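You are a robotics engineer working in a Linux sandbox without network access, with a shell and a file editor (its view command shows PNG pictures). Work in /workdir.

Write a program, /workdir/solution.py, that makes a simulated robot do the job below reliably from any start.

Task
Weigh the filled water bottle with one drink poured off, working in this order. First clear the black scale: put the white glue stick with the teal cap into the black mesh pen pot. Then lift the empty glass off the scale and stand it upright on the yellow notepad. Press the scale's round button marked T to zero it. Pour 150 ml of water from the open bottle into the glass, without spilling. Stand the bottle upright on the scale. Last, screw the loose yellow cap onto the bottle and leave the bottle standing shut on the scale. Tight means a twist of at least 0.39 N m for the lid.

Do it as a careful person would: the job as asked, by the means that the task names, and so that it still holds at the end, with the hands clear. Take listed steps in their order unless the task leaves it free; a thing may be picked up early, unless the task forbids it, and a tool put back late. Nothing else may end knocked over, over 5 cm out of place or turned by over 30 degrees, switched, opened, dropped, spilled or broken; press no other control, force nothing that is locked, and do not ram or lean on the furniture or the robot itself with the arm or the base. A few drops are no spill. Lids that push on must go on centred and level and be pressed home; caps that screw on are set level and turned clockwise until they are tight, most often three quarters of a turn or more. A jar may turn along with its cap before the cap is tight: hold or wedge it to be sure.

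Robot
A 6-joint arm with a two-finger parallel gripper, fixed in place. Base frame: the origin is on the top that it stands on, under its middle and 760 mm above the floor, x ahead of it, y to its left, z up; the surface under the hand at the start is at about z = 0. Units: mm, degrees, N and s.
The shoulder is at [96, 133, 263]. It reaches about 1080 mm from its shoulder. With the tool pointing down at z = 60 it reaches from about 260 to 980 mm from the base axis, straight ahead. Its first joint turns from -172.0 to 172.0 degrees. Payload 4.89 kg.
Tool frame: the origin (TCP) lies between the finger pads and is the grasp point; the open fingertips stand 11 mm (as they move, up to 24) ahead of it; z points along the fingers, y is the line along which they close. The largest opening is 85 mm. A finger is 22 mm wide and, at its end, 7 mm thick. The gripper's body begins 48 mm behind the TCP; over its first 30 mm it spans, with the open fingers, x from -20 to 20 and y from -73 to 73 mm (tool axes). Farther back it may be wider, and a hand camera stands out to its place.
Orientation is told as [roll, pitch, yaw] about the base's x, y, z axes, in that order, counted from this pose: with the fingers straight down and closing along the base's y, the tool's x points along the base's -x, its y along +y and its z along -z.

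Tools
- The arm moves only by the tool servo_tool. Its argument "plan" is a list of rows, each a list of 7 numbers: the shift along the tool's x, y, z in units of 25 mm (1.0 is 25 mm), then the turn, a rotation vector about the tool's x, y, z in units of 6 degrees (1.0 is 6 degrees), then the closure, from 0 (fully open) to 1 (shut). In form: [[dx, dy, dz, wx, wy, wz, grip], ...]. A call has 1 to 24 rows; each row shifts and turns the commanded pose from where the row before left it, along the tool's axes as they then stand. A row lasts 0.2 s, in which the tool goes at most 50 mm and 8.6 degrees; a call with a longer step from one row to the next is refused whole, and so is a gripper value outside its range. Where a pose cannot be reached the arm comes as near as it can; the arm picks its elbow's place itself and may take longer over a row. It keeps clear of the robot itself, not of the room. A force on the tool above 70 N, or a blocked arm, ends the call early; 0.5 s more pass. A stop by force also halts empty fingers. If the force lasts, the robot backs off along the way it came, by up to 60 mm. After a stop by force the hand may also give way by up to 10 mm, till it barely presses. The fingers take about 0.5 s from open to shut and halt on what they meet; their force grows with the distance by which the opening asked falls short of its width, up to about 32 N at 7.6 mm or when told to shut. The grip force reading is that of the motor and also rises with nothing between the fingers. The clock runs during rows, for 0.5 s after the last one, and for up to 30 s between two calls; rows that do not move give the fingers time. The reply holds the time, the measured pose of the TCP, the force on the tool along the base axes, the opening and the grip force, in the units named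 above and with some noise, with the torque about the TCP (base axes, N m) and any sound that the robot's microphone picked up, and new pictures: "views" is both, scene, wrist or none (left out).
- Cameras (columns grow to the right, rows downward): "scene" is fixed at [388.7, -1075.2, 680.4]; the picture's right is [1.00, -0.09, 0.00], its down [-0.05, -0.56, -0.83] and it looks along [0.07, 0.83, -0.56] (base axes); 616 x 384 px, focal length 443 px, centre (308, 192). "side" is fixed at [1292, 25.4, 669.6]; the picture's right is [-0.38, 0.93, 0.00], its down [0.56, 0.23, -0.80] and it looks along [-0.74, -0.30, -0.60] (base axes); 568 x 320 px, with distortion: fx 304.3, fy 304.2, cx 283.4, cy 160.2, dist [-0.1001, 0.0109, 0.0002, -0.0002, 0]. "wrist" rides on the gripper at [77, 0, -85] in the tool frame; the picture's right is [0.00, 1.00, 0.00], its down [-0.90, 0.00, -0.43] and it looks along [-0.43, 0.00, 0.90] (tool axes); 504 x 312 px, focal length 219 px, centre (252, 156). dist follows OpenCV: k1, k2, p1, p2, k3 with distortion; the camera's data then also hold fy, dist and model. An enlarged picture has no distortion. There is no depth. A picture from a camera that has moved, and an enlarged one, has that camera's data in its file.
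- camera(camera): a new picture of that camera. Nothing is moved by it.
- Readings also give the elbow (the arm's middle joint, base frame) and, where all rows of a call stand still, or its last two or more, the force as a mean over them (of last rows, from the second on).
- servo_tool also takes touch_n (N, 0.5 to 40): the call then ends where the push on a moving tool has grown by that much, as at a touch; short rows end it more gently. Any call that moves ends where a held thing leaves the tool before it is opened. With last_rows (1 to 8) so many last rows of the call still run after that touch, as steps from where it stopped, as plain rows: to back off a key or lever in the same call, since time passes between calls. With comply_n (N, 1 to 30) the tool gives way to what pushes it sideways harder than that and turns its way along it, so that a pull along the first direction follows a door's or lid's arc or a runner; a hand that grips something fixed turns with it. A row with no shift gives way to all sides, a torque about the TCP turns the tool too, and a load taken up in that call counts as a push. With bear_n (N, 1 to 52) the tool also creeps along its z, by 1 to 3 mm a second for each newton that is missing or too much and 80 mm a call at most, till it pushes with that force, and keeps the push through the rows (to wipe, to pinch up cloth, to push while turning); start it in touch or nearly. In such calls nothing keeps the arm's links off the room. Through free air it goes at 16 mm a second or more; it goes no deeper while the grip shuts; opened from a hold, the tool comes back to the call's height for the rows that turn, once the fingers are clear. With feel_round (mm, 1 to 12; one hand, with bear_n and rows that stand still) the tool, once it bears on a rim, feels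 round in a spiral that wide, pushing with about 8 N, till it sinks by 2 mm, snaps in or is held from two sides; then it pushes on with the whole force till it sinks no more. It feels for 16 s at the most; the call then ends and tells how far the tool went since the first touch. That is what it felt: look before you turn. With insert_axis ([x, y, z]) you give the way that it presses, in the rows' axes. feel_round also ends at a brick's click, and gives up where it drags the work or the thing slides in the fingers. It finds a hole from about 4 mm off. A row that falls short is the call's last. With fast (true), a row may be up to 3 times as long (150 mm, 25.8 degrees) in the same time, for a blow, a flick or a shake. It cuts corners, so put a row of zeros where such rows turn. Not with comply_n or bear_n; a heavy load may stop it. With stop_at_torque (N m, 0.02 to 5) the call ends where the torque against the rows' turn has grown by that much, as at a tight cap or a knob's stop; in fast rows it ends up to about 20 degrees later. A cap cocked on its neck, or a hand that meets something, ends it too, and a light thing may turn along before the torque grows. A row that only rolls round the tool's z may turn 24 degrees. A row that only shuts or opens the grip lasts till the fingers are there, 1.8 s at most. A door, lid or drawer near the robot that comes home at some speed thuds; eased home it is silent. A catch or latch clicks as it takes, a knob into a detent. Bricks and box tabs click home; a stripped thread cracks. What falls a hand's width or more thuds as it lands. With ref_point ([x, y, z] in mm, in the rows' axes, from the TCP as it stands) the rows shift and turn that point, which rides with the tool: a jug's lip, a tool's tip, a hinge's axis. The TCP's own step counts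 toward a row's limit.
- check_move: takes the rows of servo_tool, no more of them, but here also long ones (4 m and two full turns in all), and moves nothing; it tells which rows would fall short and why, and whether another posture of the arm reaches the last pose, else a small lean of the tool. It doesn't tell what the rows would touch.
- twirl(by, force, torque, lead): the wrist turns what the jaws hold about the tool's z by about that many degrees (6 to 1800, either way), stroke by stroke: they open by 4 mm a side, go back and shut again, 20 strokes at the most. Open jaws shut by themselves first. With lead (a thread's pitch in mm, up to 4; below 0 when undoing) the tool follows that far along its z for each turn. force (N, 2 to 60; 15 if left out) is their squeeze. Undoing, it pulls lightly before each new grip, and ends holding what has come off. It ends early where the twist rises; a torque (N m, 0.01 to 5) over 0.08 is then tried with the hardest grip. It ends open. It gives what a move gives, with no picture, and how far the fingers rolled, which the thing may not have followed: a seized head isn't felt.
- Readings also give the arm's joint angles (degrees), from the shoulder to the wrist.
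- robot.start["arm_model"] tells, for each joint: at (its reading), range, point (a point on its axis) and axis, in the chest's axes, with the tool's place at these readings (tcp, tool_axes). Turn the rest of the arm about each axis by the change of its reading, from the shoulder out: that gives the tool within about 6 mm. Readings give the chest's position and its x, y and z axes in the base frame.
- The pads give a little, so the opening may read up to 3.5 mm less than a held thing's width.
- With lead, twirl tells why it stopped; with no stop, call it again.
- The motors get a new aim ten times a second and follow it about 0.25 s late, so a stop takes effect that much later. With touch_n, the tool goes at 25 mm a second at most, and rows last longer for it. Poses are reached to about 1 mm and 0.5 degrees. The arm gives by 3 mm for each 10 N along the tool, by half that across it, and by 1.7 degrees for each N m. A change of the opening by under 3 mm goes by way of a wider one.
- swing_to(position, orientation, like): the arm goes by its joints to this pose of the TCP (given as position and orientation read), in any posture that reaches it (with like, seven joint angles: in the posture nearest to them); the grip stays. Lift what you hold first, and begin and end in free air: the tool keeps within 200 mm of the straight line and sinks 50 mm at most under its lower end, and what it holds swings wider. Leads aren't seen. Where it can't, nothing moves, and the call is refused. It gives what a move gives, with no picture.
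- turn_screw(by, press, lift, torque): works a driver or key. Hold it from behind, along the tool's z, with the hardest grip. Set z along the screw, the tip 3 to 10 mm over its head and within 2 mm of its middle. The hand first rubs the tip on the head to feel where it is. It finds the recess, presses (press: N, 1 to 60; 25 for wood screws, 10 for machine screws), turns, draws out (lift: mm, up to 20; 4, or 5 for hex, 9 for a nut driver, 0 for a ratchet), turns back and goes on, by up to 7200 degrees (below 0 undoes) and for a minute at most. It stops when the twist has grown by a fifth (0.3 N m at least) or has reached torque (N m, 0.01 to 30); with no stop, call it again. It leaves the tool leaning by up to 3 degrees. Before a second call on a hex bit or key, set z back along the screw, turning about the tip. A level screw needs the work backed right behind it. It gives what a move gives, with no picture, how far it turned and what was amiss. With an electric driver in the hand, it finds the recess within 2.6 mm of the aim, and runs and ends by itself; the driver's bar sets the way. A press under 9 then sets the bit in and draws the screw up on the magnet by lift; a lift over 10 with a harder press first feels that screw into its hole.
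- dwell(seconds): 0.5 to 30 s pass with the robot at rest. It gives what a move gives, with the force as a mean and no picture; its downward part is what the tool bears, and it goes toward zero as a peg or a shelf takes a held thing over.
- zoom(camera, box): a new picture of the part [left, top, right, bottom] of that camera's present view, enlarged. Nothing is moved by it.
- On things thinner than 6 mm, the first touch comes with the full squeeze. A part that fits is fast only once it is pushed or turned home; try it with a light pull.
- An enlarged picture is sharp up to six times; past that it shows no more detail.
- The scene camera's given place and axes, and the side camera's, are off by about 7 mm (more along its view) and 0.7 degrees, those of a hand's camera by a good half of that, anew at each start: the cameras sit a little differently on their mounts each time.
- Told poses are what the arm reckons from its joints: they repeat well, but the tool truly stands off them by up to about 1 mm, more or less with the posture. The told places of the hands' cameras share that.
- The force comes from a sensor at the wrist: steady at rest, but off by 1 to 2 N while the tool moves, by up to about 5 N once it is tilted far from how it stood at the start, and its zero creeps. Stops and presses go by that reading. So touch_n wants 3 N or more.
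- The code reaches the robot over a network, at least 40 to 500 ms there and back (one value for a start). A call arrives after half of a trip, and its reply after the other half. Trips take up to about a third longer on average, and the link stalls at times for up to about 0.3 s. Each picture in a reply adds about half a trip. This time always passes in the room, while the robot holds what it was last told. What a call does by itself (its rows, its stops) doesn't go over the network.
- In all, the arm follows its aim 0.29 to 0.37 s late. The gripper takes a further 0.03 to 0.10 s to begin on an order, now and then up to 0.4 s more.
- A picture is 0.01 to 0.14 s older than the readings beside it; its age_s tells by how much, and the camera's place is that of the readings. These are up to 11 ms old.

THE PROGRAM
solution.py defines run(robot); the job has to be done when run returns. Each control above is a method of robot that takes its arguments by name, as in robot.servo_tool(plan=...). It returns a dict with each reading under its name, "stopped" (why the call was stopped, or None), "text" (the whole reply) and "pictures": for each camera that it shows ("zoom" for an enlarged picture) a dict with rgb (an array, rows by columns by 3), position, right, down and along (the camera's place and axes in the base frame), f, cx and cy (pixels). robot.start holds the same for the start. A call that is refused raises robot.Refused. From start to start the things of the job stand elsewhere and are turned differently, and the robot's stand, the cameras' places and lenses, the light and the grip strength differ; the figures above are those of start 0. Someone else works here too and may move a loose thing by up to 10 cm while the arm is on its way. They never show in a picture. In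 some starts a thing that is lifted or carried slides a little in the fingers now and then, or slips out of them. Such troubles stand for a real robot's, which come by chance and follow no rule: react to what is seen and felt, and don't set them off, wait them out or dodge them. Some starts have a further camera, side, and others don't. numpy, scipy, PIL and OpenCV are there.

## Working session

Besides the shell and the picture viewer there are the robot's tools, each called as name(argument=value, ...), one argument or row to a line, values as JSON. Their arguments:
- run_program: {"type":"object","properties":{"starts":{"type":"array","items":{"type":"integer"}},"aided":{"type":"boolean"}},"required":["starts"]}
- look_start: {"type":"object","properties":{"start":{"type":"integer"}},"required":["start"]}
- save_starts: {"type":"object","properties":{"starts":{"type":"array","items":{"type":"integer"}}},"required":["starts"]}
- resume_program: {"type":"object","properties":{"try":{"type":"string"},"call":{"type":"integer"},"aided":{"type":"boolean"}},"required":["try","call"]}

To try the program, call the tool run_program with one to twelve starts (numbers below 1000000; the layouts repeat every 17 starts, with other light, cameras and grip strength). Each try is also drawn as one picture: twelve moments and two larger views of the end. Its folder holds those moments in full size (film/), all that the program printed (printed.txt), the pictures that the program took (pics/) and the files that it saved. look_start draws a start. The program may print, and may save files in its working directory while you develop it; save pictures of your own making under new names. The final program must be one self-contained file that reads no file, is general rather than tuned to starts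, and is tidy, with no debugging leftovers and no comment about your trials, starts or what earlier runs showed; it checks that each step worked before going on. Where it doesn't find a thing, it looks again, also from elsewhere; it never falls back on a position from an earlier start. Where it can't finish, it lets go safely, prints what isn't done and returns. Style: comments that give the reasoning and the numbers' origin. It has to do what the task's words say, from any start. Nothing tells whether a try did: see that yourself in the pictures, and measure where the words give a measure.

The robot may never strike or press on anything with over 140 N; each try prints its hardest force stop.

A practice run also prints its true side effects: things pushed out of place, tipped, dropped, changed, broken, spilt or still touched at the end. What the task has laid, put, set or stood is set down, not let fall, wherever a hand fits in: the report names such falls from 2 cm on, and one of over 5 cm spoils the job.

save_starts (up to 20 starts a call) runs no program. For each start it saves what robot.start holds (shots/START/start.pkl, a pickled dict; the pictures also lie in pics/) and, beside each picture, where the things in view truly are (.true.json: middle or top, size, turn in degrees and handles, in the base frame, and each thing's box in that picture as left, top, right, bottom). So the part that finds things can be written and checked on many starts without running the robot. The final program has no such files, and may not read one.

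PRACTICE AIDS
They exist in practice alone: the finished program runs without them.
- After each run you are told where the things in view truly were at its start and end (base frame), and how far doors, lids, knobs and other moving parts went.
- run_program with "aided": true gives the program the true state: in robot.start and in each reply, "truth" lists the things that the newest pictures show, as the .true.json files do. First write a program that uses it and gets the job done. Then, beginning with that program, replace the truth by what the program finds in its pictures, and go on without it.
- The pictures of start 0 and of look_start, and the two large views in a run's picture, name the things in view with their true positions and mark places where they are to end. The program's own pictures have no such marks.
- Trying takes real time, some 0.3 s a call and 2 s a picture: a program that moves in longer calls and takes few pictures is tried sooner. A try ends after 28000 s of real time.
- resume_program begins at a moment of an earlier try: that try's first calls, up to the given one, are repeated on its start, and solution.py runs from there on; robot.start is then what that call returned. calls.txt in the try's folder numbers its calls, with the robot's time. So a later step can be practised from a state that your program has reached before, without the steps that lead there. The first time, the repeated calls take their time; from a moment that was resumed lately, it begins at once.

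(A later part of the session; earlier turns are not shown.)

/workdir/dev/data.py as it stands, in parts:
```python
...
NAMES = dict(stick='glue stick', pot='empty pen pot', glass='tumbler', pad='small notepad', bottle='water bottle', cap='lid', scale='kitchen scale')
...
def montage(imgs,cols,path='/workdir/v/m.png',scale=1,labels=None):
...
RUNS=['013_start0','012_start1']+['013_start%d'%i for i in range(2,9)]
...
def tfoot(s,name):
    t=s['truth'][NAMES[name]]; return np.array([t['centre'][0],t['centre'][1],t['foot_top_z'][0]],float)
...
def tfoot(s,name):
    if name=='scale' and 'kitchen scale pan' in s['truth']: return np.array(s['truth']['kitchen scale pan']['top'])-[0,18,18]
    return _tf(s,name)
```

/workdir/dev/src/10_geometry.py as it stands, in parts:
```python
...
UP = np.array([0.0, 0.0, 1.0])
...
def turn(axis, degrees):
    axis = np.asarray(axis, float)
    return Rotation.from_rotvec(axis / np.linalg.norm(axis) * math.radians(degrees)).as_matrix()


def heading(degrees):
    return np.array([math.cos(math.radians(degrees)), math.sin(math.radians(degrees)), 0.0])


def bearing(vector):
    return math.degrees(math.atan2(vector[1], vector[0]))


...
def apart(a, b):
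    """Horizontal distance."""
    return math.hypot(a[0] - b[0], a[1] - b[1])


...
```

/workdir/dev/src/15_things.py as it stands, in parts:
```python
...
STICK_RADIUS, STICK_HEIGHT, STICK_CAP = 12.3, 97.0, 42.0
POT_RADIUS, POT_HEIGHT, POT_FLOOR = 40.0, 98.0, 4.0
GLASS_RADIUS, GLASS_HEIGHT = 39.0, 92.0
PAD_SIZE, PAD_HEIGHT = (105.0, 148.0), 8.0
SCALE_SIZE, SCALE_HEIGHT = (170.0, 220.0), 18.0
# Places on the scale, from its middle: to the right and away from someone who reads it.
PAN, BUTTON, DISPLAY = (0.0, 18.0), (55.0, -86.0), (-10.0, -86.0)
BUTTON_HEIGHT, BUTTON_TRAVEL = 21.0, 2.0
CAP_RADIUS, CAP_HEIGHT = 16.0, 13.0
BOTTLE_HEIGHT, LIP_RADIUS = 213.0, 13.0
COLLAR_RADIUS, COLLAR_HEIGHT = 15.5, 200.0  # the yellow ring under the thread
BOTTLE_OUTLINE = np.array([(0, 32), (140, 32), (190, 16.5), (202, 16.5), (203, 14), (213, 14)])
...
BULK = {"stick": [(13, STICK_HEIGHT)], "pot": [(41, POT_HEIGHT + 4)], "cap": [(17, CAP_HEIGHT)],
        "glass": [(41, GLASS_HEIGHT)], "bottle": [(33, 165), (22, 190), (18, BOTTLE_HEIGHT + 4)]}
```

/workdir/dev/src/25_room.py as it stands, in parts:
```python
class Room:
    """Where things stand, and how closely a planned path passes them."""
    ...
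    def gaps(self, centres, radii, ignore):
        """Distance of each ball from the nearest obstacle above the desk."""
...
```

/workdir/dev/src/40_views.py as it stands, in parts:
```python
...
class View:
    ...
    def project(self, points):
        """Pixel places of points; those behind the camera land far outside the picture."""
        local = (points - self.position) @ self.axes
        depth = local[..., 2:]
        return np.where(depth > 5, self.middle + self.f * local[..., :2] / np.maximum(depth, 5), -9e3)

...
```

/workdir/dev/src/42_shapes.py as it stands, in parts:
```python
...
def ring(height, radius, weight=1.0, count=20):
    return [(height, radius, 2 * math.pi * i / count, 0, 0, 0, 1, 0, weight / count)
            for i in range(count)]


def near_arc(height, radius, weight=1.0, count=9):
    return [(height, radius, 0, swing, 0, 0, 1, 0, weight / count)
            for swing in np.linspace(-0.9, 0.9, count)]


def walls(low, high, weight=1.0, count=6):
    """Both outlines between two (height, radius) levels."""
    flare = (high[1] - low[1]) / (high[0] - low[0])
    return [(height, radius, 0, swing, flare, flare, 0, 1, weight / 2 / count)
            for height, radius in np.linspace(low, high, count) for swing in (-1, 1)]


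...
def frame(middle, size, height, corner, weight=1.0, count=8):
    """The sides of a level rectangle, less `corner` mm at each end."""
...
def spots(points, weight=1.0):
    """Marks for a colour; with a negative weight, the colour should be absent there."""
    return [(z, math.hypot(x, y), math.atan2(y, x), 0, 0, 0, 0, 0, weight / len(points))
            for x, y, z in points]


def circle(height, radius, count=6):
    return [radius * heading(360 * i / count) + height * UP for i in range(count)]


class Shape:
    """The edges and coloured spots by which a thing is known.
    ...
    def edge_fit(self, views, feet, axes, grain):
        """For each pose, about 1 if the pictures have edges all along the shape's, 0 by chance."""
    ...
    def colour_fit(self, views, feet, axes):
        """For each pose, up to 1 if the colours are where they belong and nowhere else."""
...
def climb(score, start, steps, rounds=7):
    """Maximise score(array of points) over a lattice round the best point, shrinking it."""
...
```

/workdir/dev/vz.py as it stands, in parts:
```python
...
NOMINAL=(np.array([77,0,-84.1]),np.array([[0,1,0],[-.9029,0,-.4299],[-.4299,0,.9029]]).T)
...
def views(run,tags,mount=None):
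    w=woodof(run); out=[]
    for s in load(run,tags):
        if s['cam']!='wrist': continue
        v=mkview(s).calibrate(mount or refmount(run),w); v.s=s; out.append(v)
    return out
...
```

View /workdir/v/m.png

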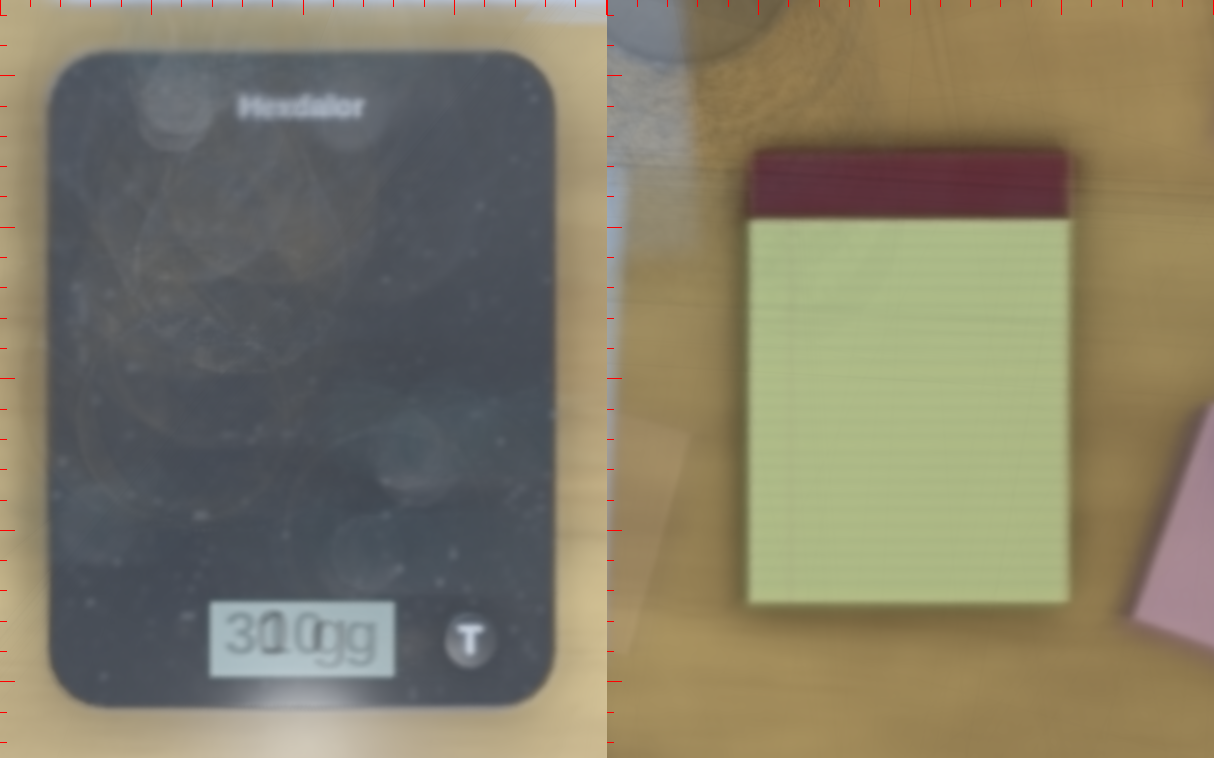

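```bash
cd /workdir/dev; cat >> src/42_shapes.py <<'E'


def grid_on(xs, ys, height):
    return [(x, y, height) for x in xs for y in ys]


COLLAR_SPOTS = [15.4 * heading(a) + COLLAR_HEIGHT * UP for a in range(-80, 81, 20)]
SHAPES = {
    "scale": Shape(2.0, frame((0, 0), (167, 216), SCALE_HEIGHT, 20)
                   + frame(DISPLAY, (61, 25), SCALE_HEIGHT, 3, 0.5, 4),
                   {"black": spots(grid_on((-70, 0, 70), (-45, 0, 45, 80), SCALE_HEIGHT))
                    + spots(grid_on((-100, 100), (-80, 0, 80), 0)
                            + grid_on((-50, 50), (-125, 125), 0), -1)},
                   turns=range(0, 360, 8)),
    "pad": Shape(1.6, frame((0, 0), PAD_SIZE, PAD_HEIGHT, 4),
                 {"pale yellow": spots(grid_on((-43, 0, 43), (-54, 0, 54), PAD_HEIGHT))
                  + spots(grid_on((-63, 63), (-45, 0, 45), 0)
                          + grid_on((-35, 0, 35), (-75, 75), 0), -1)},
                 turns=range(0, 180, 8)),
    "pot": Shape(1.6, ring(96, 39.7, 1, 24) + ring(4, 39.7, 0.6) + walls((10, 40), (90, 40), 0.4),
                 {"black": spots(circle(POT_FLOOR, 27, 8))}),
    "glass": Shape(1.2, ring(GLASS_HEIGHT, 38.5, 1, 32) + near_arc(2, 35.7, 0.3)
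                   + walls((6, 36), (80, 39.3), 0.5)),
    "stick": Shape(0.8, ring(94.5, STICK_RADIUS, 0.6, 12) + near_arc(57, STICK_RADIUS, 0.3, 5)
                   + near_arc(0.5, STICK_RADIUS, 0.3, 5) + walls((5, 12.5), (90, 12.5)),
                   {"teal": spots(circle(STICK_HEIGHT, 6, 3) + grid_on([11], (-4, 4), 68)
                                  + grid_on([11], (-4, 4), 86))
                    + spots(circle(STICK_HEIGHT, 20)[2:5] + [(12, 0, 15)], -1)}),
    "bottle": Shape(0.8, near_arc(197.7, 15.5, 0.5) + near_arc(201.5, 15.2, 0.5)
                    + ring(BOTTLE_HEIGHT - 0.5, 12.2, 0.5) + walls((12, 31.7), (128, 31.7), 0.8, 8)
                    + walls((146, 27.5), (182, 14.6), 0.5),
                    {"yellow": spots(COLLAR_SPOTS)
                     + spots([(0, 0, 213), (22, 0, 160), (12, 20, 190), (12, -20, 190)], -1)}),
    "cap": Shape(0.5, ring(11, 15.2) + near_arc(0, CAP_RADIUS, 0.5) + ring(12.5, 10.3, 0.4, 12),
                 {"yellow": spots(circle(CAP_HEIGHT, 12, 8) + grid_on([15], (-5, 5), 6))
                  + spots(circle(5, 26, 8), -1)}),
}

Sighting = namedtuple("Sighting", "foot axes edges colours")


def search(shape, views, corners, ground, lying=0.0):
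    """The best place for a shape within two (x, y) corners, standing on ground(places).

    With `lying`, a (length, radius), the thing is sought on its side instead. Colours sift the
    lattice of places first, since they are cheap and change slowly; edges then settle the matter.
    """
    def poses(points):
        axes = Rotation.from_euler("z", points[:, 2], degrees=True).as_matrix()
        feet = np.c_[points[:, :2], ground(points[:, :2])]
        if lying:
            axes = axes @ turn([0, 1, 0], 90)
            feet += lying[1] * UP - lying[0] / 2 * axes[:, :, 2]
        return feet, axes

    def score(points, grain):
        return (shape.edge_fit(views, *poses(points), grain)
                + 0.5 * shape.colour_fit(views, *poses(points)))

    def in_parts(function, points):
        return np.concatenate([function(points[i:i + 4000]) for i in range(0, len(points), 4000)])

    turns = range(0, 360, 10) if lying else shape.turns or [0]
    step = 3.0 if len(turns) == 1 else 5.0 * max(shape.grain, 1)
    points = np.stack(np.meshgrid(*[np.arange(a, b + step, step) for a, b in zip(*corners)],
                                  turns), axis=-1).reshape(-1, 3)
    if shape.colours:
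        fits = in_parts(lambda p: shape.colour_fit(views, *poses(p)), points)
        points = points[np.argsort(-fits)[:2000]]
    scores = in_parts(lambda p: score(p, step / 1.5), points)
    steps, peaks = np.array([step, step, 5 * (len(turns) > 1)]), []
    for _ in range(4):
        start = points[np.argmax(scores)]
        scores[(np.abs(points - start) <= 3 * steps).all(axis=1)] = -9
        near, _ = climb(lambda p: score(p, 2 * shape.grain), start, steps / 2, 2)
        peaks.append(climb(lambda p: score(p, shape.grain), near, steps / 4, 5))
    feet, axes = poses(max(peaks, key=lambda peak: peak[1])[0][None])
    return Sighting(feet[0], axes[0], shape.edge_fit(views, feet, axes, shape.grain)[0],
                    shape.colour_fit(views, feet, axes)[0])
E
python3 - <<'E'
import re
p='/workdir/dev/src/15_things.py'; s=open(p).read()
s=s.replace("(-10.0, -86.0)","(0.0, -86.0)").replace("PAD_SIZE, PAD_HEIGHT = (105.0, 148.0), 8.0","PAD_SIZE, PAD_HEIGHT = (105.0, 127.0), 8.0  # its yellow sheet, without the binding")
s=s.replace("15.5, 200.0","15.5, 199.6")
open(p,'w').write(s)
E
cat >> vz.py <<'E'
FE=np.array([[[11.0, 49.4, 6.0], [11.0, 49.7, -24.0]], [[11.0, 44.1, 6.0], [11.0, 44.2, -24.0]], [[11.0, 44.8, -25.8], [11.0, 48.3, -25.8]], [[10.4, 43.5, 9.7], [10.4, 48.5, 9.7]], [[6.0, 42.4, 10.5], [-6.0, 42.4, 10.5]], [[-11.0, 43.1, 5.0], [-11.0, 43.0, -22.0]]])
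FCAL={'013_start0':[0.69,0.53,9.24,0,0,-0.08],'012_start1':[-4.5,-5.33,-2.09,0,0,-0.22],'013_start2':[-6.69,-1.37,-8.03,0,0,-0.15],'013_start3':[0.54,2.28,3.24,0,0,0.13],'013_start4':[-2.77,-1.81,-7.34,0,0,0.25],'013_start5':[2.32,0.86,-0.86,0,0,-0.23],'013_start6':[1.5,0.18,-0.66,0,0,0.2],'013_start7':[-4.06,-3.32,-6.58,0,0,0.5],'013_start8':[-2.36,0.05,-2.36,0,0,-0.01]}
def fmount(run):
    x=np.array(FCAL[run],float); return NOMINAL[0]+NOMINAL[1]@x[:3], NOMINAL[1]@Ro.from_rotvec(x[3:6],degrees=True).as_matrix()
def tpos(s,name):
    f=tfoot(s,name)
    if name=='pad': f=f-10.5*heading(s['truth'][NAMES['pad']]['yaw']+90)
    return f
E
cat > s12.py <<'E'
from vz import *
import time,sys
for run in RUNS:
    V=views(run,sys.argv[1],fmount(run)); T=V[-1].s; out=[]
    for name in ['scale','pad','pot','cap','bottle','stick','glass']:
        t=time.time()
        try: tr=tpos(T,name)
        except KeyError: print('no truth',name); continue
        box=((50,-560),(1150,50)) if name not in('glass','stick') else (tfoot(T,'scale')[:2]-130,tfoot(T,'scale')[:2]+130)
        f=search(SHAPES[name],V,box,lambda p:np.full(len(p),tr[2]))
        out.append('%s %.1f e%.2f c%.2f%s %.1fs'%(name,apart(f.foot,tr),f.edges,f.colours,' y%.0f'%bearing(f.axes[:,0]) if name=='scale' else '',time.time()-t))
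    print(run[-1],' | '.join(out),flush=True)
E
python3 s12.py rowB
```

```text
0 scale 6.0 e0.75 c0.90 y0 3.5s | pad 6.9 e0.84 c0.95 2.5s | pot 5.8 e0.67 c0.93 0.5s | cap 6.0 e0.67 c0.94 0.9s | bottle 4.4 e0.50 c0.32 0.7s | stick 5.4 e0.63 c0.93 0.2s | glass 3.8 e0.63 c0.00 0.4s
1 scale 1.4 e0.79 c0.76 y1 3.5s | pad 0.7 e0.78 c0.90 2.5s | pot 1.4 e0.69 c0.93 0.5s | cap 1.0 e0.63 c0.93 0.8s | bottle 0.5 e0.44 c0.11 0.7s | stick 0.7 e0.62 c0.69 0.2s | glass 1.6 e0.52 c0.00 0.3s
2 scale 4.9 e0.71 c0.89 y1 3.4s | pad 5.7 e0.78 c0.95 2.5s | pot 5.3 e0.68 c0.94 0.5s | cap 5.6 e0.59 c0.93 0.8s | bottle 3.3 e0.43 c0.04 0.7s | stick 3.9 e0.46 c0.85 0.2s | glass 4.1 e0.49 c0.00 0.3s
3 scale 1.9 e0.80 c0.84 y-0 3.4s | pad 3.3 e0.85 c0.89 2.4s | pot 1.7 e0.67 c0.92 0.5s | cap 4.3 e0.67 c0.94 0.8s | bottle 3.9 e0.48 c0.10 0.6s | stick 2.2 e0.58 c0.92 0.2s | glass 1.8 e0.67 c0.00 0.3s
4 scale 0.6 e0.83 c0.84 y-0 3.5s | pad 2.5 e0.83 c0.91 2.5s | pot 2.1 e0.68 c0.91 0.5s | cap 0.1 e0.63 c0.93 0.8s | bottle 0.8 e0.53 c0.23 0.7s | stick 0.4 e0.69 c0.90 0.2s | glass 1.9 e0.61 c0.00 0.3s
5 scale 5.0 e0.73 c0.70 y0 3.5s | pad 7.1 e0.78 c0.95 2.5s | pot 5.5 e0.67 c0.92 0.5s | cap 6.6 e0.60 c0.93 0.8s | bottle 3.1 e0.47 c0.01 0.7s | stick 3.9 e0.57 c0.80 0.2s | glass 4.0 e0.55 c0.00 0.3s
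6 scale 3.9 e0.81 c0.82 y0 3.4s | pad 3.6 e0.84 c0.92 2.5s | pot 3.2 e0.72 c0.95 0.5s | cap 4.0 e0.63 c0.93 0.8s | bottle 1.8 e0.46 c0.12 0.7s | stick 3.1 e0.67 c0.85 0.2s | glass 2.6 e0.61 c0.00 0.3s
7 scale 1.1 e0.90 c0.83 y-0 3.5s | pad 2.2 e0.87 c0.90 2.5s | pot 2.7 e0.71 c0.93 0.5s | cap 1.8 e0.32 c0.37 0.8s | bottle 1.1 e0.45 c0.13 0.7s | stick 1.3 e0.69 c0.90 0.2s | glass 1.0 e0.62 c0.00 0.3s
8 scale 3.8 e0.85 c0.82 y0 3.4s | pad 4.1 e0.86 c0.90 2.4s | pot 3.0 e0.70 c0.94 0.5s | cap 4.6 e0.65 c0.93 0.8s | bottle 2.3 e0.49 c0.21 0.7s | stick 2.6 e0.69 c0.88 0.2s | glass 3.5 e0.59 c0.00 0.3s
```

```bash
cd /workdir/dev; cat > s13.py <<'E'
from vz import *
import time,sys,collections
R=collections.defaultdict(list)
for run in RUNS:
    V=views(run,'(look|near|over|left)_.*',fmount(run))
    for i,v in enumerate(V):
        tag=v.s['tag']
        if tag.endswith('z'): continue
        name=tag.split('_')[1]; name={'neck':'bottle'}.get(name,name)
        if sys.argv[1:] and name not in sys.argv[1:]: continue
        if NAMES[name] not in v.s['seen'] and name!='scale': continue
        if name=='stick' and tfoot(v.s,name)[2]<15: continue
        tr=tpos(v.s,name); g=lambda p:np.full(len(p),tr[2])
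        lean=math.degrees(math.acos(-v.tool[1][2,2]))
        key=tag+('_side' if lean>65 else '')+('_held' if v.s['width'] not in (52,) and 10<v.s['width']<83 and not 50<v.s['width']<54 and not 35<v.s['width']<37.5 else '')
        f=search(SHAPES[name],[v],(tr[:2]-110,tr[:2]+110),g)
        # false score: the thing is looked for away from where it is
        fa=max((search(SHAPES[name],[v],(tr[:2]+o-45,tr[:2]+o+45),g) for o in np.array([(80,0),(-80,0),(0,80),(0,-80)])),key=lambda s:s.edges+.5*s.colours)
        y=v.tool[1][:,1]; x=np.cross(y,UP)
        row=[run[-1],(f.foot-tr)@y,(f.foot-tr)@x,f.edges,f.colours,fa.edges,fa.colours]
        if i+1<len(V) and V[i+1].s['tag']==tag+'z':
            f=search(SHAPES[name],[v,V[i+1]],(f.foot[:2]-6,f.foot[:2]+6),g); row+=[(f.foot-tr)@y,(f.foot-tr)@x,f.edges,f.colours]
        R[key].append(row)
for k,rows in R.items():
    print(k,len(rows)); 
    a=np.array([r[1:] for r in rows]); lab=['lat','along','e','c','false e','false c','Zlat','Zalong','Ze','Zc']
    print('    ',' '.join('%s[%.2f %.2f %.2f]'%(l,*np.percentile(a[:,i],[0,50,100])) for i,l in enumerate(lab[:a.shape[1]])))
    for r in rows:
        if math.hypot(r[1],r[2])>3: print('       bad',r[0],np.round(r[1:],2))
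E
time python3 s13.py
```

```text
look_stick 9
     lat[-1.13 -0.23 1.90] along[-5.53 -0.63 1.59] e[0.44 0.61 0.67] c[0.65 0.80 0.80] false e[0.20 0.26 0.34] false c[0.00 0.00 0.36] Zlat[-1.13 -0.22 1.57] Zalong[-5.53 -0.60 1.04] Ze[0.48 0.76 0.80] Zc[0.72 0.89 0.89]
       bad 3 [-1.13 -5.53  0.44  0.8   0.25  0.23 -1.13 -5.53  0.48  0.89]
near_stick 9
     lat[-0.71 -0.12 1.00] along[-1.24 -0.09 1.16] e[0.47 0.62 0.66] c[0.46 0.79 0.80] false e[0.22 0.28 0.36] false c[0.00 0.00 0.46]
look_pot_held 9
     lat[-1.13 0.75 2.27] along[-2.64 -0.43 2.43] e[0.42 0.56 0.61] c[0.44 0.73 0.80] false e[0.08 0.14 0.23] false c[0.40 0.53 0.80] Zlat[-1.12 0.48 3.08] Zalong[-2.92 -0.16 3.46] Ze[0.48 0.61 0.70] Zc[0.61 0.78 0.89]
over_pot_held 9
     lat[-2.30 -0.36 1.70] along[-3.27 -1.20 1.67] e[0.41 0.52 0.57] c[0.29 0.70 0.80] false e[0.05 0.11 0.20] false c[0.35 0.56 0.80]
       bad 4 [-2.3  -2.07  0.41  0.48  0.1   0.7 ]
       bad 7 [ 0.89 -3.27  0.46  0.76  0.11  0.4 ]
       bad 8 [-0.44 -3.21  0.57  0.59  0.2   0.78]
look_glass 20
     lat[-2.55 0.33 2.28] along[-2.60 -1.12 1.12] e[0.41 0.58 0.72] c[0.00 0.00 0.00] false e[0.17 0.22 0.50] false c[0.00 0.00 0.00] Zlat[-2.54 0.39 1.88] Zalong[-2.53 -0.89 1.14] Ze[0.50 0.60 0.80] Zc[0.00 0.00 0.00]
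       bad 0 [-2.55 -2.31  0.56  0.    0.3   0.   -2.54 -2.39  0.56  0.  ]
near_glass 10
     lat[-0.57 0.48 1.91] along[-1.48 -0.89 0.17] e[0.49 0.59 0.69] c[0.00 0.00 0.00] false e[0.18 0.27 0.42] false c[0.00 0.00 0.00]
look_pad_held 9
     lat[-0.74 0.07 2.11] along[-2.26 -0.07 0.51] e[0.48 0.56 0.63] c[0.52 0.58 0.71] false e[0.30 0.41 0.47] false c[0.21 0.30 0.41] Zlat[-0.94 -0.00 1.87] Zalong[-2.17 -0.01 0.65] Ze[0.58 0.66 0.70] Zc[0.58 0.66 0.77]
over_pad_held 9
     lat[-0.96 0.09 1.72] along[-1.66 -0.23 0.46] e[0.58 0.62 0.64] c[0.59 0.68 0.78] false e[0.26 0.36 0.38] false c[0.36 0.41 0.49]
left_glass 9
     lat[-0.28 0.41 1.36] along[-1.79 -0.16 0.96] e[0.54 0.59 0.67] c[0.00 0.00 0.00] false e[0.17 0.19 0.50] false c[0.00 0.00 0.00]
look_scale 9
     lat[-1.31 0.03 0.88] along[-1.56 -0.53 0.87] e[0.70 0.74 0.80] c[0.67 0.67 0.73] false e[0.41 0.43 0.53] false c[0.46 0.67 0.70] Zlat[-1.32 0.08 0.84] Zalong[-1.46 -0.41 0.60] Ze[0.81 0.86 0.92] Zc[0.80 0.80 0.84]
look_bottle_side 18
     lat[-1.39 0.03 1.28] along[-2.54 -0.14 2.58] e[0.37 0.42 0.52] c[0.00 0.31 0.45] false e[0.11 0.29 0.39] false c[0.00 0.00 0.43] Zlat[-1.33 0.03 0.72] Zalong[-2.54 -0.17 2.56] Ze[0.37 0.48 0.56] Zc[0.00 0.45 0.67]
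near_bottle_side 9
     lat[-0.82 -0.13 0.33] along[-1.50 -0.56 1.38] e[0.54 0.59 0.63] c[0.59 0.62 0.71] false e[0.21 0.24 0.29] false c[0.00 0.00 0.00]
look_glass_side_held 9
     lat[-3.48 0.40 2.58] along[-2.98 -1.13 0.73] e[0.31 0.37 0.46] c[0.00 0.00 0.00] false e[0.24 0.27 0.45] false c[0.00 0.00 0.00] Zlat[-3.54 -0.63 1.66] Zalong[-2.75 -0.84 0.60] Ze[0.43 0.50 0.60] Zc[0.00 0.00 0.00]
       bad 3 [-3.48 -0.65  0.36  0.    0.24  0.   -3.54 -0.7   0.5   0.  ]
       bad 8 [ 2.58 -2.98  0.36  0.    0.25  0.    1.66 -2.75  0.48  0.  ]
look_scale_side_held 9
     lat[-62.26 1.55 13.53] along[-94.51 -54.60 68.80] e[0.11 0.25 0.33] c[-0.02 0.09 0.41] false e[0.12 0.27 0.33] false c[-0.00 0.19 0.45] Zlat[-55.73 -2.31 11.42] Zalong[-93.79 -54.84 68.80] Ze[0.13 0.38 0.44] Zc[0.01 0.17 0.54]
       bad 0 [-62.26  55.78   0.11   0.41   0.13   0.45 -55.73  58.14   0.13   0.54]
       bad 1 [  7.09 -55.57   0.3    0.04   0.3    0.04   7.35 -55.54   0.42   0.07]
       bad 2 [ 11.49 -54.6    0.28   0.19   0.28   0.19  11.42 -54.84   0.39   0.2 ]
       bad 3 [  1.55 -64.5    0.32  -0.02   0.12   0.39  -2.31 -63.42   0.38   0.05]
       bad 4 [ 13.53 -86.2    0.25   0.09   0.27   0.09   8.6  -85.13   0.39   0.11]
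       bad 5 [ 12.51 -94.51   0.33   0.     0.33   0.     9.69 -93.79   0.44   0.01]
       bad 6 [-17.28  68.8    0.16   0.36   0.12   0.34 -17.22  68.8    0.23   0.54]
       bad 7 [ -8.24 -46.62   0.25   0.06   0.31  -0.   -20.22 -49.44   0.32   0.17]
       bad 8 [-29.34 -34.12   0.16   0.27   0.19   0.22 -29.2  -34.11   0.23   0.36]
over_scale_side_held 9
     lat[-55.91 -7.52 20.11] along[-82.51 -33.13 80.47] e[0.15 0.21 0.33] c[0.07 0.22 0.47] false e[0.14 0.29 0.33] false c[0.07 0.11 0.47]
       bad 0 [-55.91  73.7    0.15   0.47   0.15   0.47]
       bad 1 [-19.77 -47.56   0.33   0.07   0.33   0.07]
       bad 2 [ -7.52 -33.13   0.19   0.22   0.3    0.1 ]
       bad 3 [-25.9   80.47   0.17   0.34   0.23   0.2 ]
       bad 4 [ 20.11 -76.9    0.29   0.11   0.29   0.11]
       bad 5 [ 17.85 -82.51   0.3    0.11   0.3    0.11]
       bad 6 [  4.09 -30.4    0.21   0.32   0.18   0.28]
       bad 7 [-19.98 -43.66   0.33   0.1    0.32   0.1 ]
       bad 8 [  5.19 -22.97   0.18   0.24   0.14   0.4 ]
left_bottle_side 9
     lat[-1.35 0.03 0.74] along[-2.43 0.07 2.55] e[0.37 0.43 0.53] c[0.00 0.35 0.46] false e[0.27 0.32 0.39] false c[0.00 0.00 0.06]
look_cap 11
     lat[-1.39 -0.39 1.63] along[-2.22 -0.70 -0.13] e[0.49 0.52 0.56] c[0.24 0.75 0.78] false e[0.11 0.14 0.21] false c[-0.01 0.00 0.00] Zlat[-0.95 0.18 1.63] Zalong[-1.40 -0.40 0.45] Ze[0.48 0.65 0.68] Zc[0.45 0.75 0.80]
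near_cap 10
     lat[-0.95 -0.60 0.38] along[-0.93 -0.37 0.11] e[0.45 0.55 0.63] c[0.48 0.59 0.72] false e[0.10 0.16 0.19] false c[0.00 0.00 0.16]
look_bottle_held 9
     lat[-0.03 0.51 1.56] along[-3.75 -2.22 -0.93] e[0.41 0.46 0.50] c[0.00 0.00 0.03] false e[0.08 0.13 0.44] false c[0.00 0.60 0.60] Zlat[-0.21 0.43 1.28] Zalong[-2.09 -0.18 0.76] Ze[0.40 0.48 0.52] Zc[0.42 0.46 0.49]
       bad 0 [ 1.56 -3.75  0.5   0.    0.41  0.    1.28 -2.09  0.46  0.46]
over_neck_held 9
     lat[-0.61 0.89 3.10] along[14.45 16.44 26.20] e[0.19 0.21 0.23] c[0.58 0.59 0.60] false e[-0.06 0.01 0.05] false c[0.62 0.80 0.80]
       bad 0 [-0.19 15.82  0.19  0.59  0.02  0.62]
       bad 1 [ 0.89 17.91  0.23  0.6   0.05  0.76]
       bad 2 [ 3.1  17.98  0.22  0.58  0.01  0.8 ]
       bad 3 [-0.07 26.2   0.2   0.6   0.01  0.8 ]
       bad 4 [-0.61 15.84  0.21  0.59  0.03  0.8 ]
       bad 5 [ 1.56 14.97  0.21  0.59  0.    0.8 ]
       bad 6 [-0.21 16.94  0.2   0.6  -0.06  0.8 ]
       bad 7 [ 2.67 16.44  0.21  0.6  -0.01  0.8 ]
       bad 8 [ 1.92 14.45  0.21  0.59 -0.    0.8 ]
real	0m56.558s
user	0m56.296s
sys	0m0.540s
```

```bash
cd /workdir/dev; cat > src/44_stereo.py <<'E'
def surface_points(view, others, nearest=170.0, farthest=1100.0):
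    """Points on whatever `view` shows, by sweeping a plane through its depth (stereo).

    A pixel counts where all the other views agree with it at one depth and at no other.
    """
    def detail(v):
        return cv2.GaussianBlur(v.colours[..., 0], (0, 0), 0.6)

    def mean(image):
        return cv2.GaussianBlur(image, (0, 0), 2.2)

    def lens(v):
        return np.array([[v.f, 0, v.middle[0]], [0, v.f, v.middle[1]], [0, 0, 1]])

    baseline = max(np.linalg.norm(other.position - view.position) for other in others)
    inverse_depths = np.arange(1 / nearest, -1e-4, -0.7 / (view.f * baseline))  # 0.7 px apart
    own = detail(view)
    own_mean = mean(own)
    own_spread = mean(own * own) - own_mean ** 2
    match = np.ones((len(inverse_depths), *own.shape), np.float32)
    for other in others:
        image = np.dstack([detail(other), other.free])
        spin, shift = other.axes.T @ view.axes, other.axes.T @ (view.position - other.position)
        for layer, inverse_depth in zip(match, inverse_depths):
            warp = lens(other) @ (spin + np.outer(shift, inverse_depth * UP)) @ np.linalg.inv(lens(view))
            seen = cv2.warpPerspective(image, warp, own.shape[::-1],
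                                       flags=cv2.INTER_LINEAR | cv2.WARP_INVERSE_MAP)
            grey, free = seen[..., 0], seen[..., 1]
            grey_mean = mean(grey)
            alike = (2 * (mean(grey * own) - grey_mean * own_mean)
                     / (own_spread + mean(grey * grey) - grey_mean ** 2 + NOISE ** 2))
            np.minimum(layer, np.where(mean(free) > 0.98, alike, 0), out=layer)
    best, top = match.argmax(axis=0), match.max(axis=0)
    for offset in range(-5, 6):
        np.put_along_axis(match, np.clip(best + offset, 0, len(match) - 1)[None], -1, axis=0)
    sure = ((top > TOP) & (top - match.max(axis=0) > UNIQUE) & (mean(view.free) > 0.98)
            & (inverse_depths[best] > 1 / farthest))
    # Chance matches come in specks; real edges are long.
    layers = np.where(sure, best, -99).astype(np.int16)
    cv2.filterSpeckles(layers, -99, SPECK, 1)
    rows, columns = np.nonzero(layers >= 0)
    rays = np.c_[columns, rows, np.ones(len(rows))] @ np.linalg.inv(lens(view)).T
    return view.position + (rays / inverse_depths[best[rows, columns], None]) @ view.axes.T


NOISE, TOP, UNIQUE, SPECK = 0.012, 0.65, 0.15, 40
E
cat > s14.py <<'E'
from vz import *
import time,sys
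ims=[]
for run in sys.argv[1:]:
    C={}
    for tag in ('out','outB','rowB','rowA'):
        V=views(run,tag,fmount(run)); t=time.time()
        C[tag]=np.vstack([surface_points(V[i],[V[i-1],V[i+1]]) for i in range(1,len(V)-1)]); print(run,tag,len(C[tag]),round(time.time()-t,1),end='; ')
    off=tfoot(V[-1].s,'scale')-[650,-365,0]
    top=np.full((500,700,3),255,'u1'); side=np.full((500,700,3),255,'u1')
    for (tag,P),col in zip(C.items(),[(255,0,0),(0,160,0),(0,0,255),(200,0,200)]):
        P=P-off; P=P[(P[:,2]>25)]
        for im,a,b in ((top,(P[:,0]+100)/2,(350-P[:,1])/2),(side,(P[:,0]+100)/2,(900-P[:,2])/2)):
            ok=(a>=0)&(a<699)&(b>=0)&(b<499)&((P[:,1]<230)|(im is top)); im[b[ok].astype(int),a[ok].astype(int)]=col
    cv2.circle(top,(521,187),40,(0,0,0)); cv2.circle(top,(631,211),22,(0,0,0))
    ims+=[top,side]
montage(ims,2,scale=1)
E
python3 s14.py 013_start0 012_start1 013_start2
```

```text
013_start0 out 31904 0.7; 013_start0 outB 38717 0.6; 013_start0 rowB 81624 3.7; 013_start0 rowA 22930 1.2; 012_start1 out 32991 0.6; 012_start1 outB 40050 0.7; 012_start1 rowB 83223 3.7; 012_start1 rowA 26318 1.2; 013_start2 out 33339 0.6; 013_start2 outB 34527 0.7; 013_start2 rowB 82063 3.7; 013_start2 rowA 25274 1.2; 
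```

View /workdir/v/m.png

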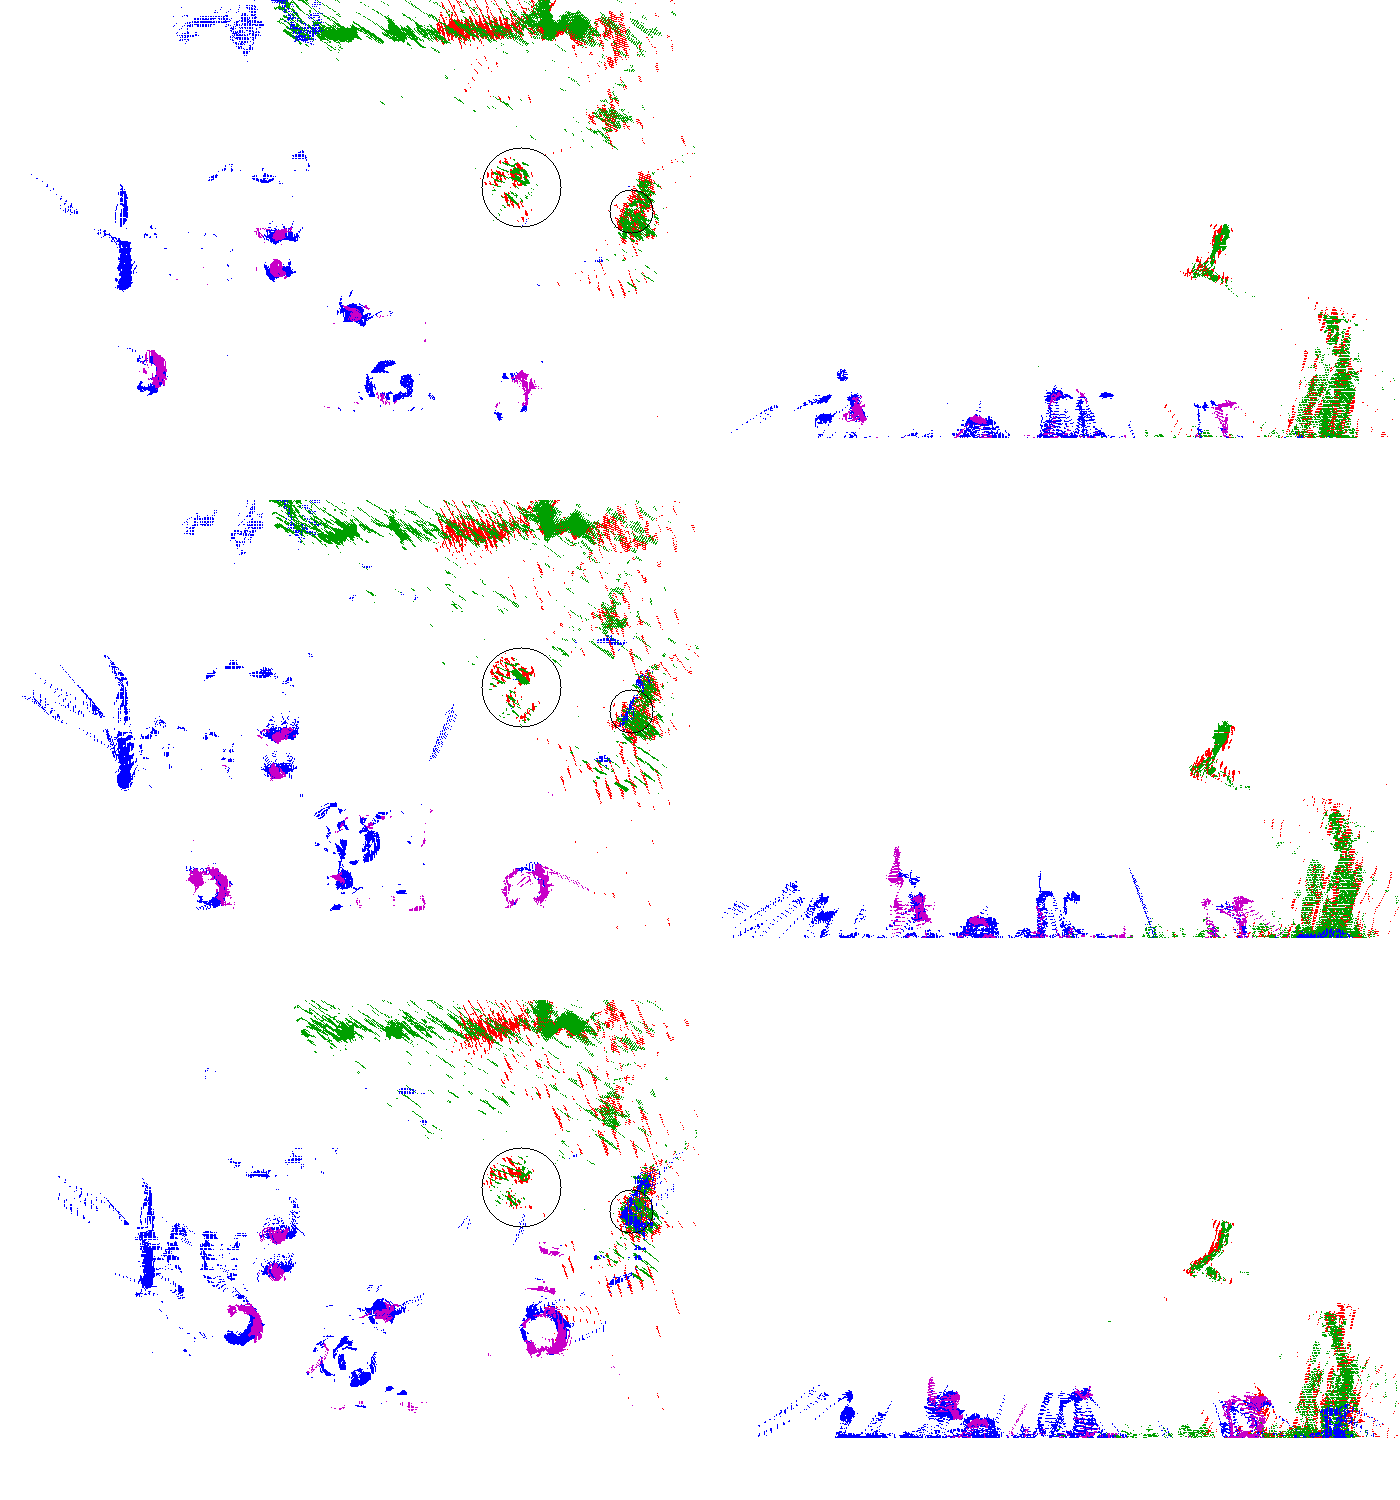

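```bash
cd /workdir/dev; python3 - <<'E'
p='src/44_stereo.py'; s=open(p).read()
s=s.replace("""    sure = ((top > TOP)""","""    down, across = np.gradient(own)
    steep = mean(across ** 2) > 0.2 * mean(down ** 2)
    sure = (steep & (top > TOP)""")
s=s.replace("0.012, 0.65, 0.15, 40","0.008, 0.6, 0.15, 40")
open(p,'w').write(s)
E
cat > s15.py <<'E'
from vz import *
import time,sys
ims=[]
for run in RUNS[:6]:
    for tag,box in (('out',(170,330,30,190)),('outB',(170,330,30,190))):
        V=views(run,tag,fmount(run)); P=surface_points(V[1],[V[0],V[2]])
        off=tfoot(V[-1].s,'scale')-[650,-365,0]
        im=V[1].rgb.copy(); u=np.round(V[1].project(P)).astype(int)
        lamp=np.linalg.norm((P-off-[942,-25,360]),axis=1)<150
        im2=im.copy(); im2[u[lamp,1],u[lamp,0]]=(255,0,0)
        ims+=[im[box[2]:box[3],box[0]:box[1]],im2[box[2]:box[3],box[0]:box[1]]]
        Q=P[lamp]-off; print(run,tag,len(Q),np.round(np.percentile(Q,[1,99],axis=0)).tolist())
montage(ims,8,scale=1.4)
E
python3 s15.py
```

```text
013_start0 out 1268 [[876.0, -90.0, 335.0], [962.0, 30.0, 446.0]]
013_start0 outB 892 [[888.0, -75.0, 330.0], [964.0, 25.0, 450.0]]
012_start1 out 1367 [[882.0, -87.0, 341.0], [969.0, 34.0, 446.0]]
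012_start1 outB 885 [[883.0, -97.0, 327.0], [968.0, 32.0, 457.0]]
013_start2 out 1457 [[875.0, -68.0, 338.0], [972.0, 38.0, 452.0]]
013_start2 outB 843 [[884.0, -59.0, 343.0], [991.0, 37.0, 455.0]]
013_start3 out 1384 [[892.0, -91.0, 340.0], [976.0, 37.0, 448.0]]
013_start3 outB 939 [[893.0, -75.0, 329.0], [972.0, 31.0, 452.0]]
013_start4 out 1132 [[880.0, -70.0, 333.0], [976.0, 40.0, 448.0]]
013_start4 outB 848 [[902.0, -65.0, 345.0], [1009.0, 32.0, 456.0]]
013_start5 out 1666 [[882.0, -91.0, 333.0], [969.0, 43.0, 450.0]]
013_start5 outB 822 [[880.0, -63.0, 314.0], [1002.0, 34.0, 452.0]]
```

View /workdir/v/m.png

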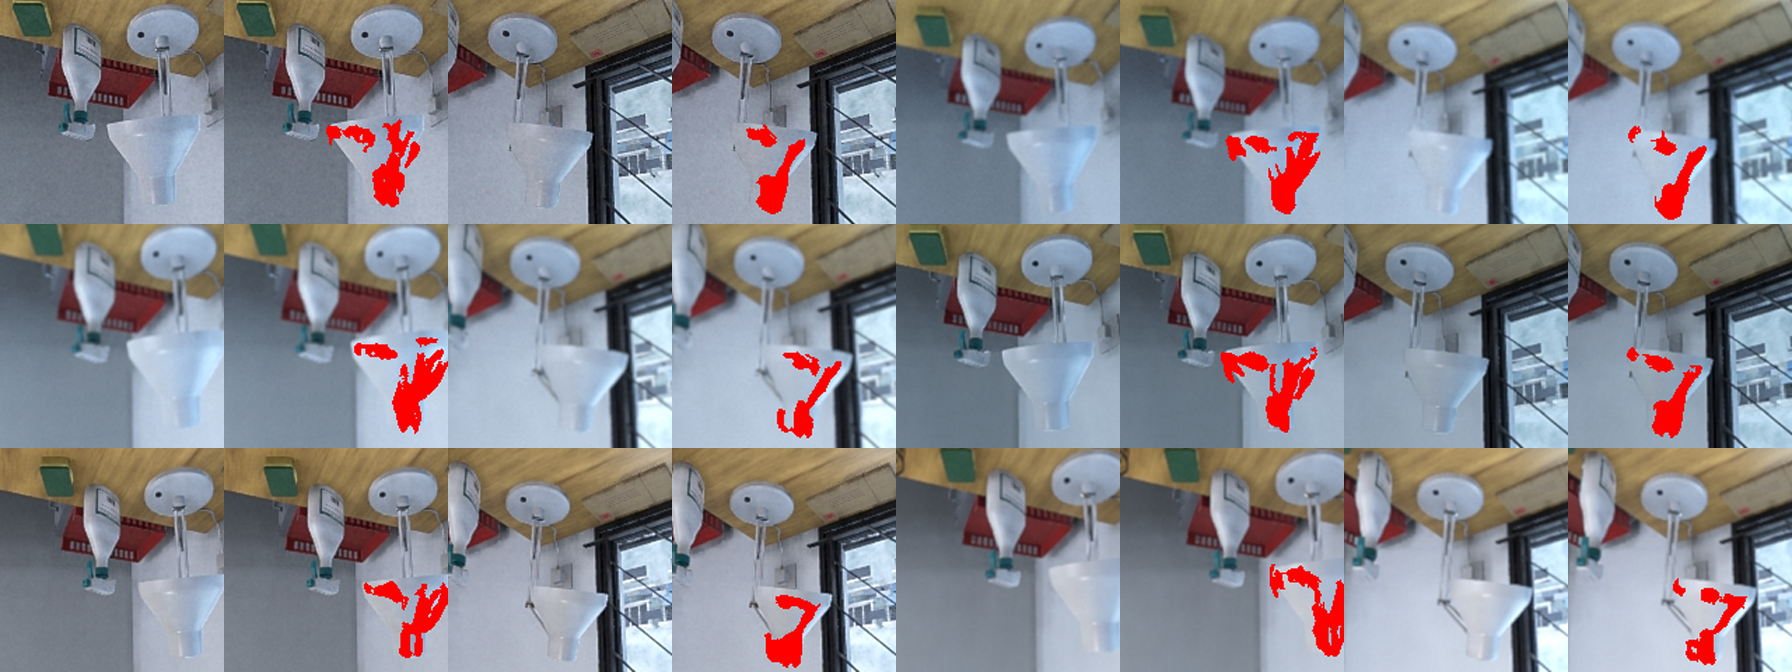

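```bash
cd /workdir/dev; cat >> src/44_stereo.py <<'E'


def standing_points(sweeps, room):
    """Points on what stands on the desk besides the job's things, from triples of views."""
    clouds = []
    for left, middle, right in sweeps:
        points = surface_points(middle, (left, right))
        points = points[(points[:, 2] > 30) & (room.gaps(points, 0, ()) > 25)]
        cells, counts = np.unique(np.round(points / 10), axis=0, return_counts=True)
        clouds.append(10 * cells[counts >= 2])
    # Glare and see-through things give false points, but not the same ones in two sweeps.
    kept = np.vstack([cloud[np.isfinite(cKDTree(np.vstack(clouds[:i] + clouds[i + 1:])).query(
        cloud, distance_upper_bound=25)[0])] for i, cloud in enumerate(clouds)])
    # Tall things were seen from afar and in part only, so they are made 20 mm wider.
    tall = kept[kept[:, 2] > 150]
    return np.vstack([kept] + [tall + 20 * heading(angle) for angle in range(0, 360, 60)])
E
cat > s16.py <<'E'
from vz import *
import time,sys
ims=[]
for run in RUNS:
    W={tag:views(run,tag,fmount(run)) for tag in ('out','outB','rowB','rowA')}
    T=W['rowA'][-1].s; room=Room()
    for n in NAMES: room.feet[n]=tpos(T,n)
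    P=standing_points([V[i:i+3] for V in W.values() for i in range(len(V)-2)],room)
    top=np.full((400,620,3),255,'u1')
    for p in P[np.argsort(P[:,2])]:
        cv2.circle(top,(int(p[0]/2),int((250-p[1])/2)),2,(0,160,0) if p[2]<55 else (0,0,255) if p[2]<100 else (200,0,200) if p[2]<200 else (255,0,0),-1)
    for n,f in room.feet.items(): cv2.circle(top,(int(f[0]/2),int((250-f[1])/2)),int(BULK.get(n,[[60]])[0][0]/2),(0,0,0))
    cv2.rectangle(top,(0,0),(619,399),(0,0,0)); ims.append(top); print(len(P),end=' ')
montage(ims,3,scale=.9,labels=RUNS)
E
python3 s16.py
```

```text
4626 5542 5374 5112 4959 5229 5042 5761 5152 
```

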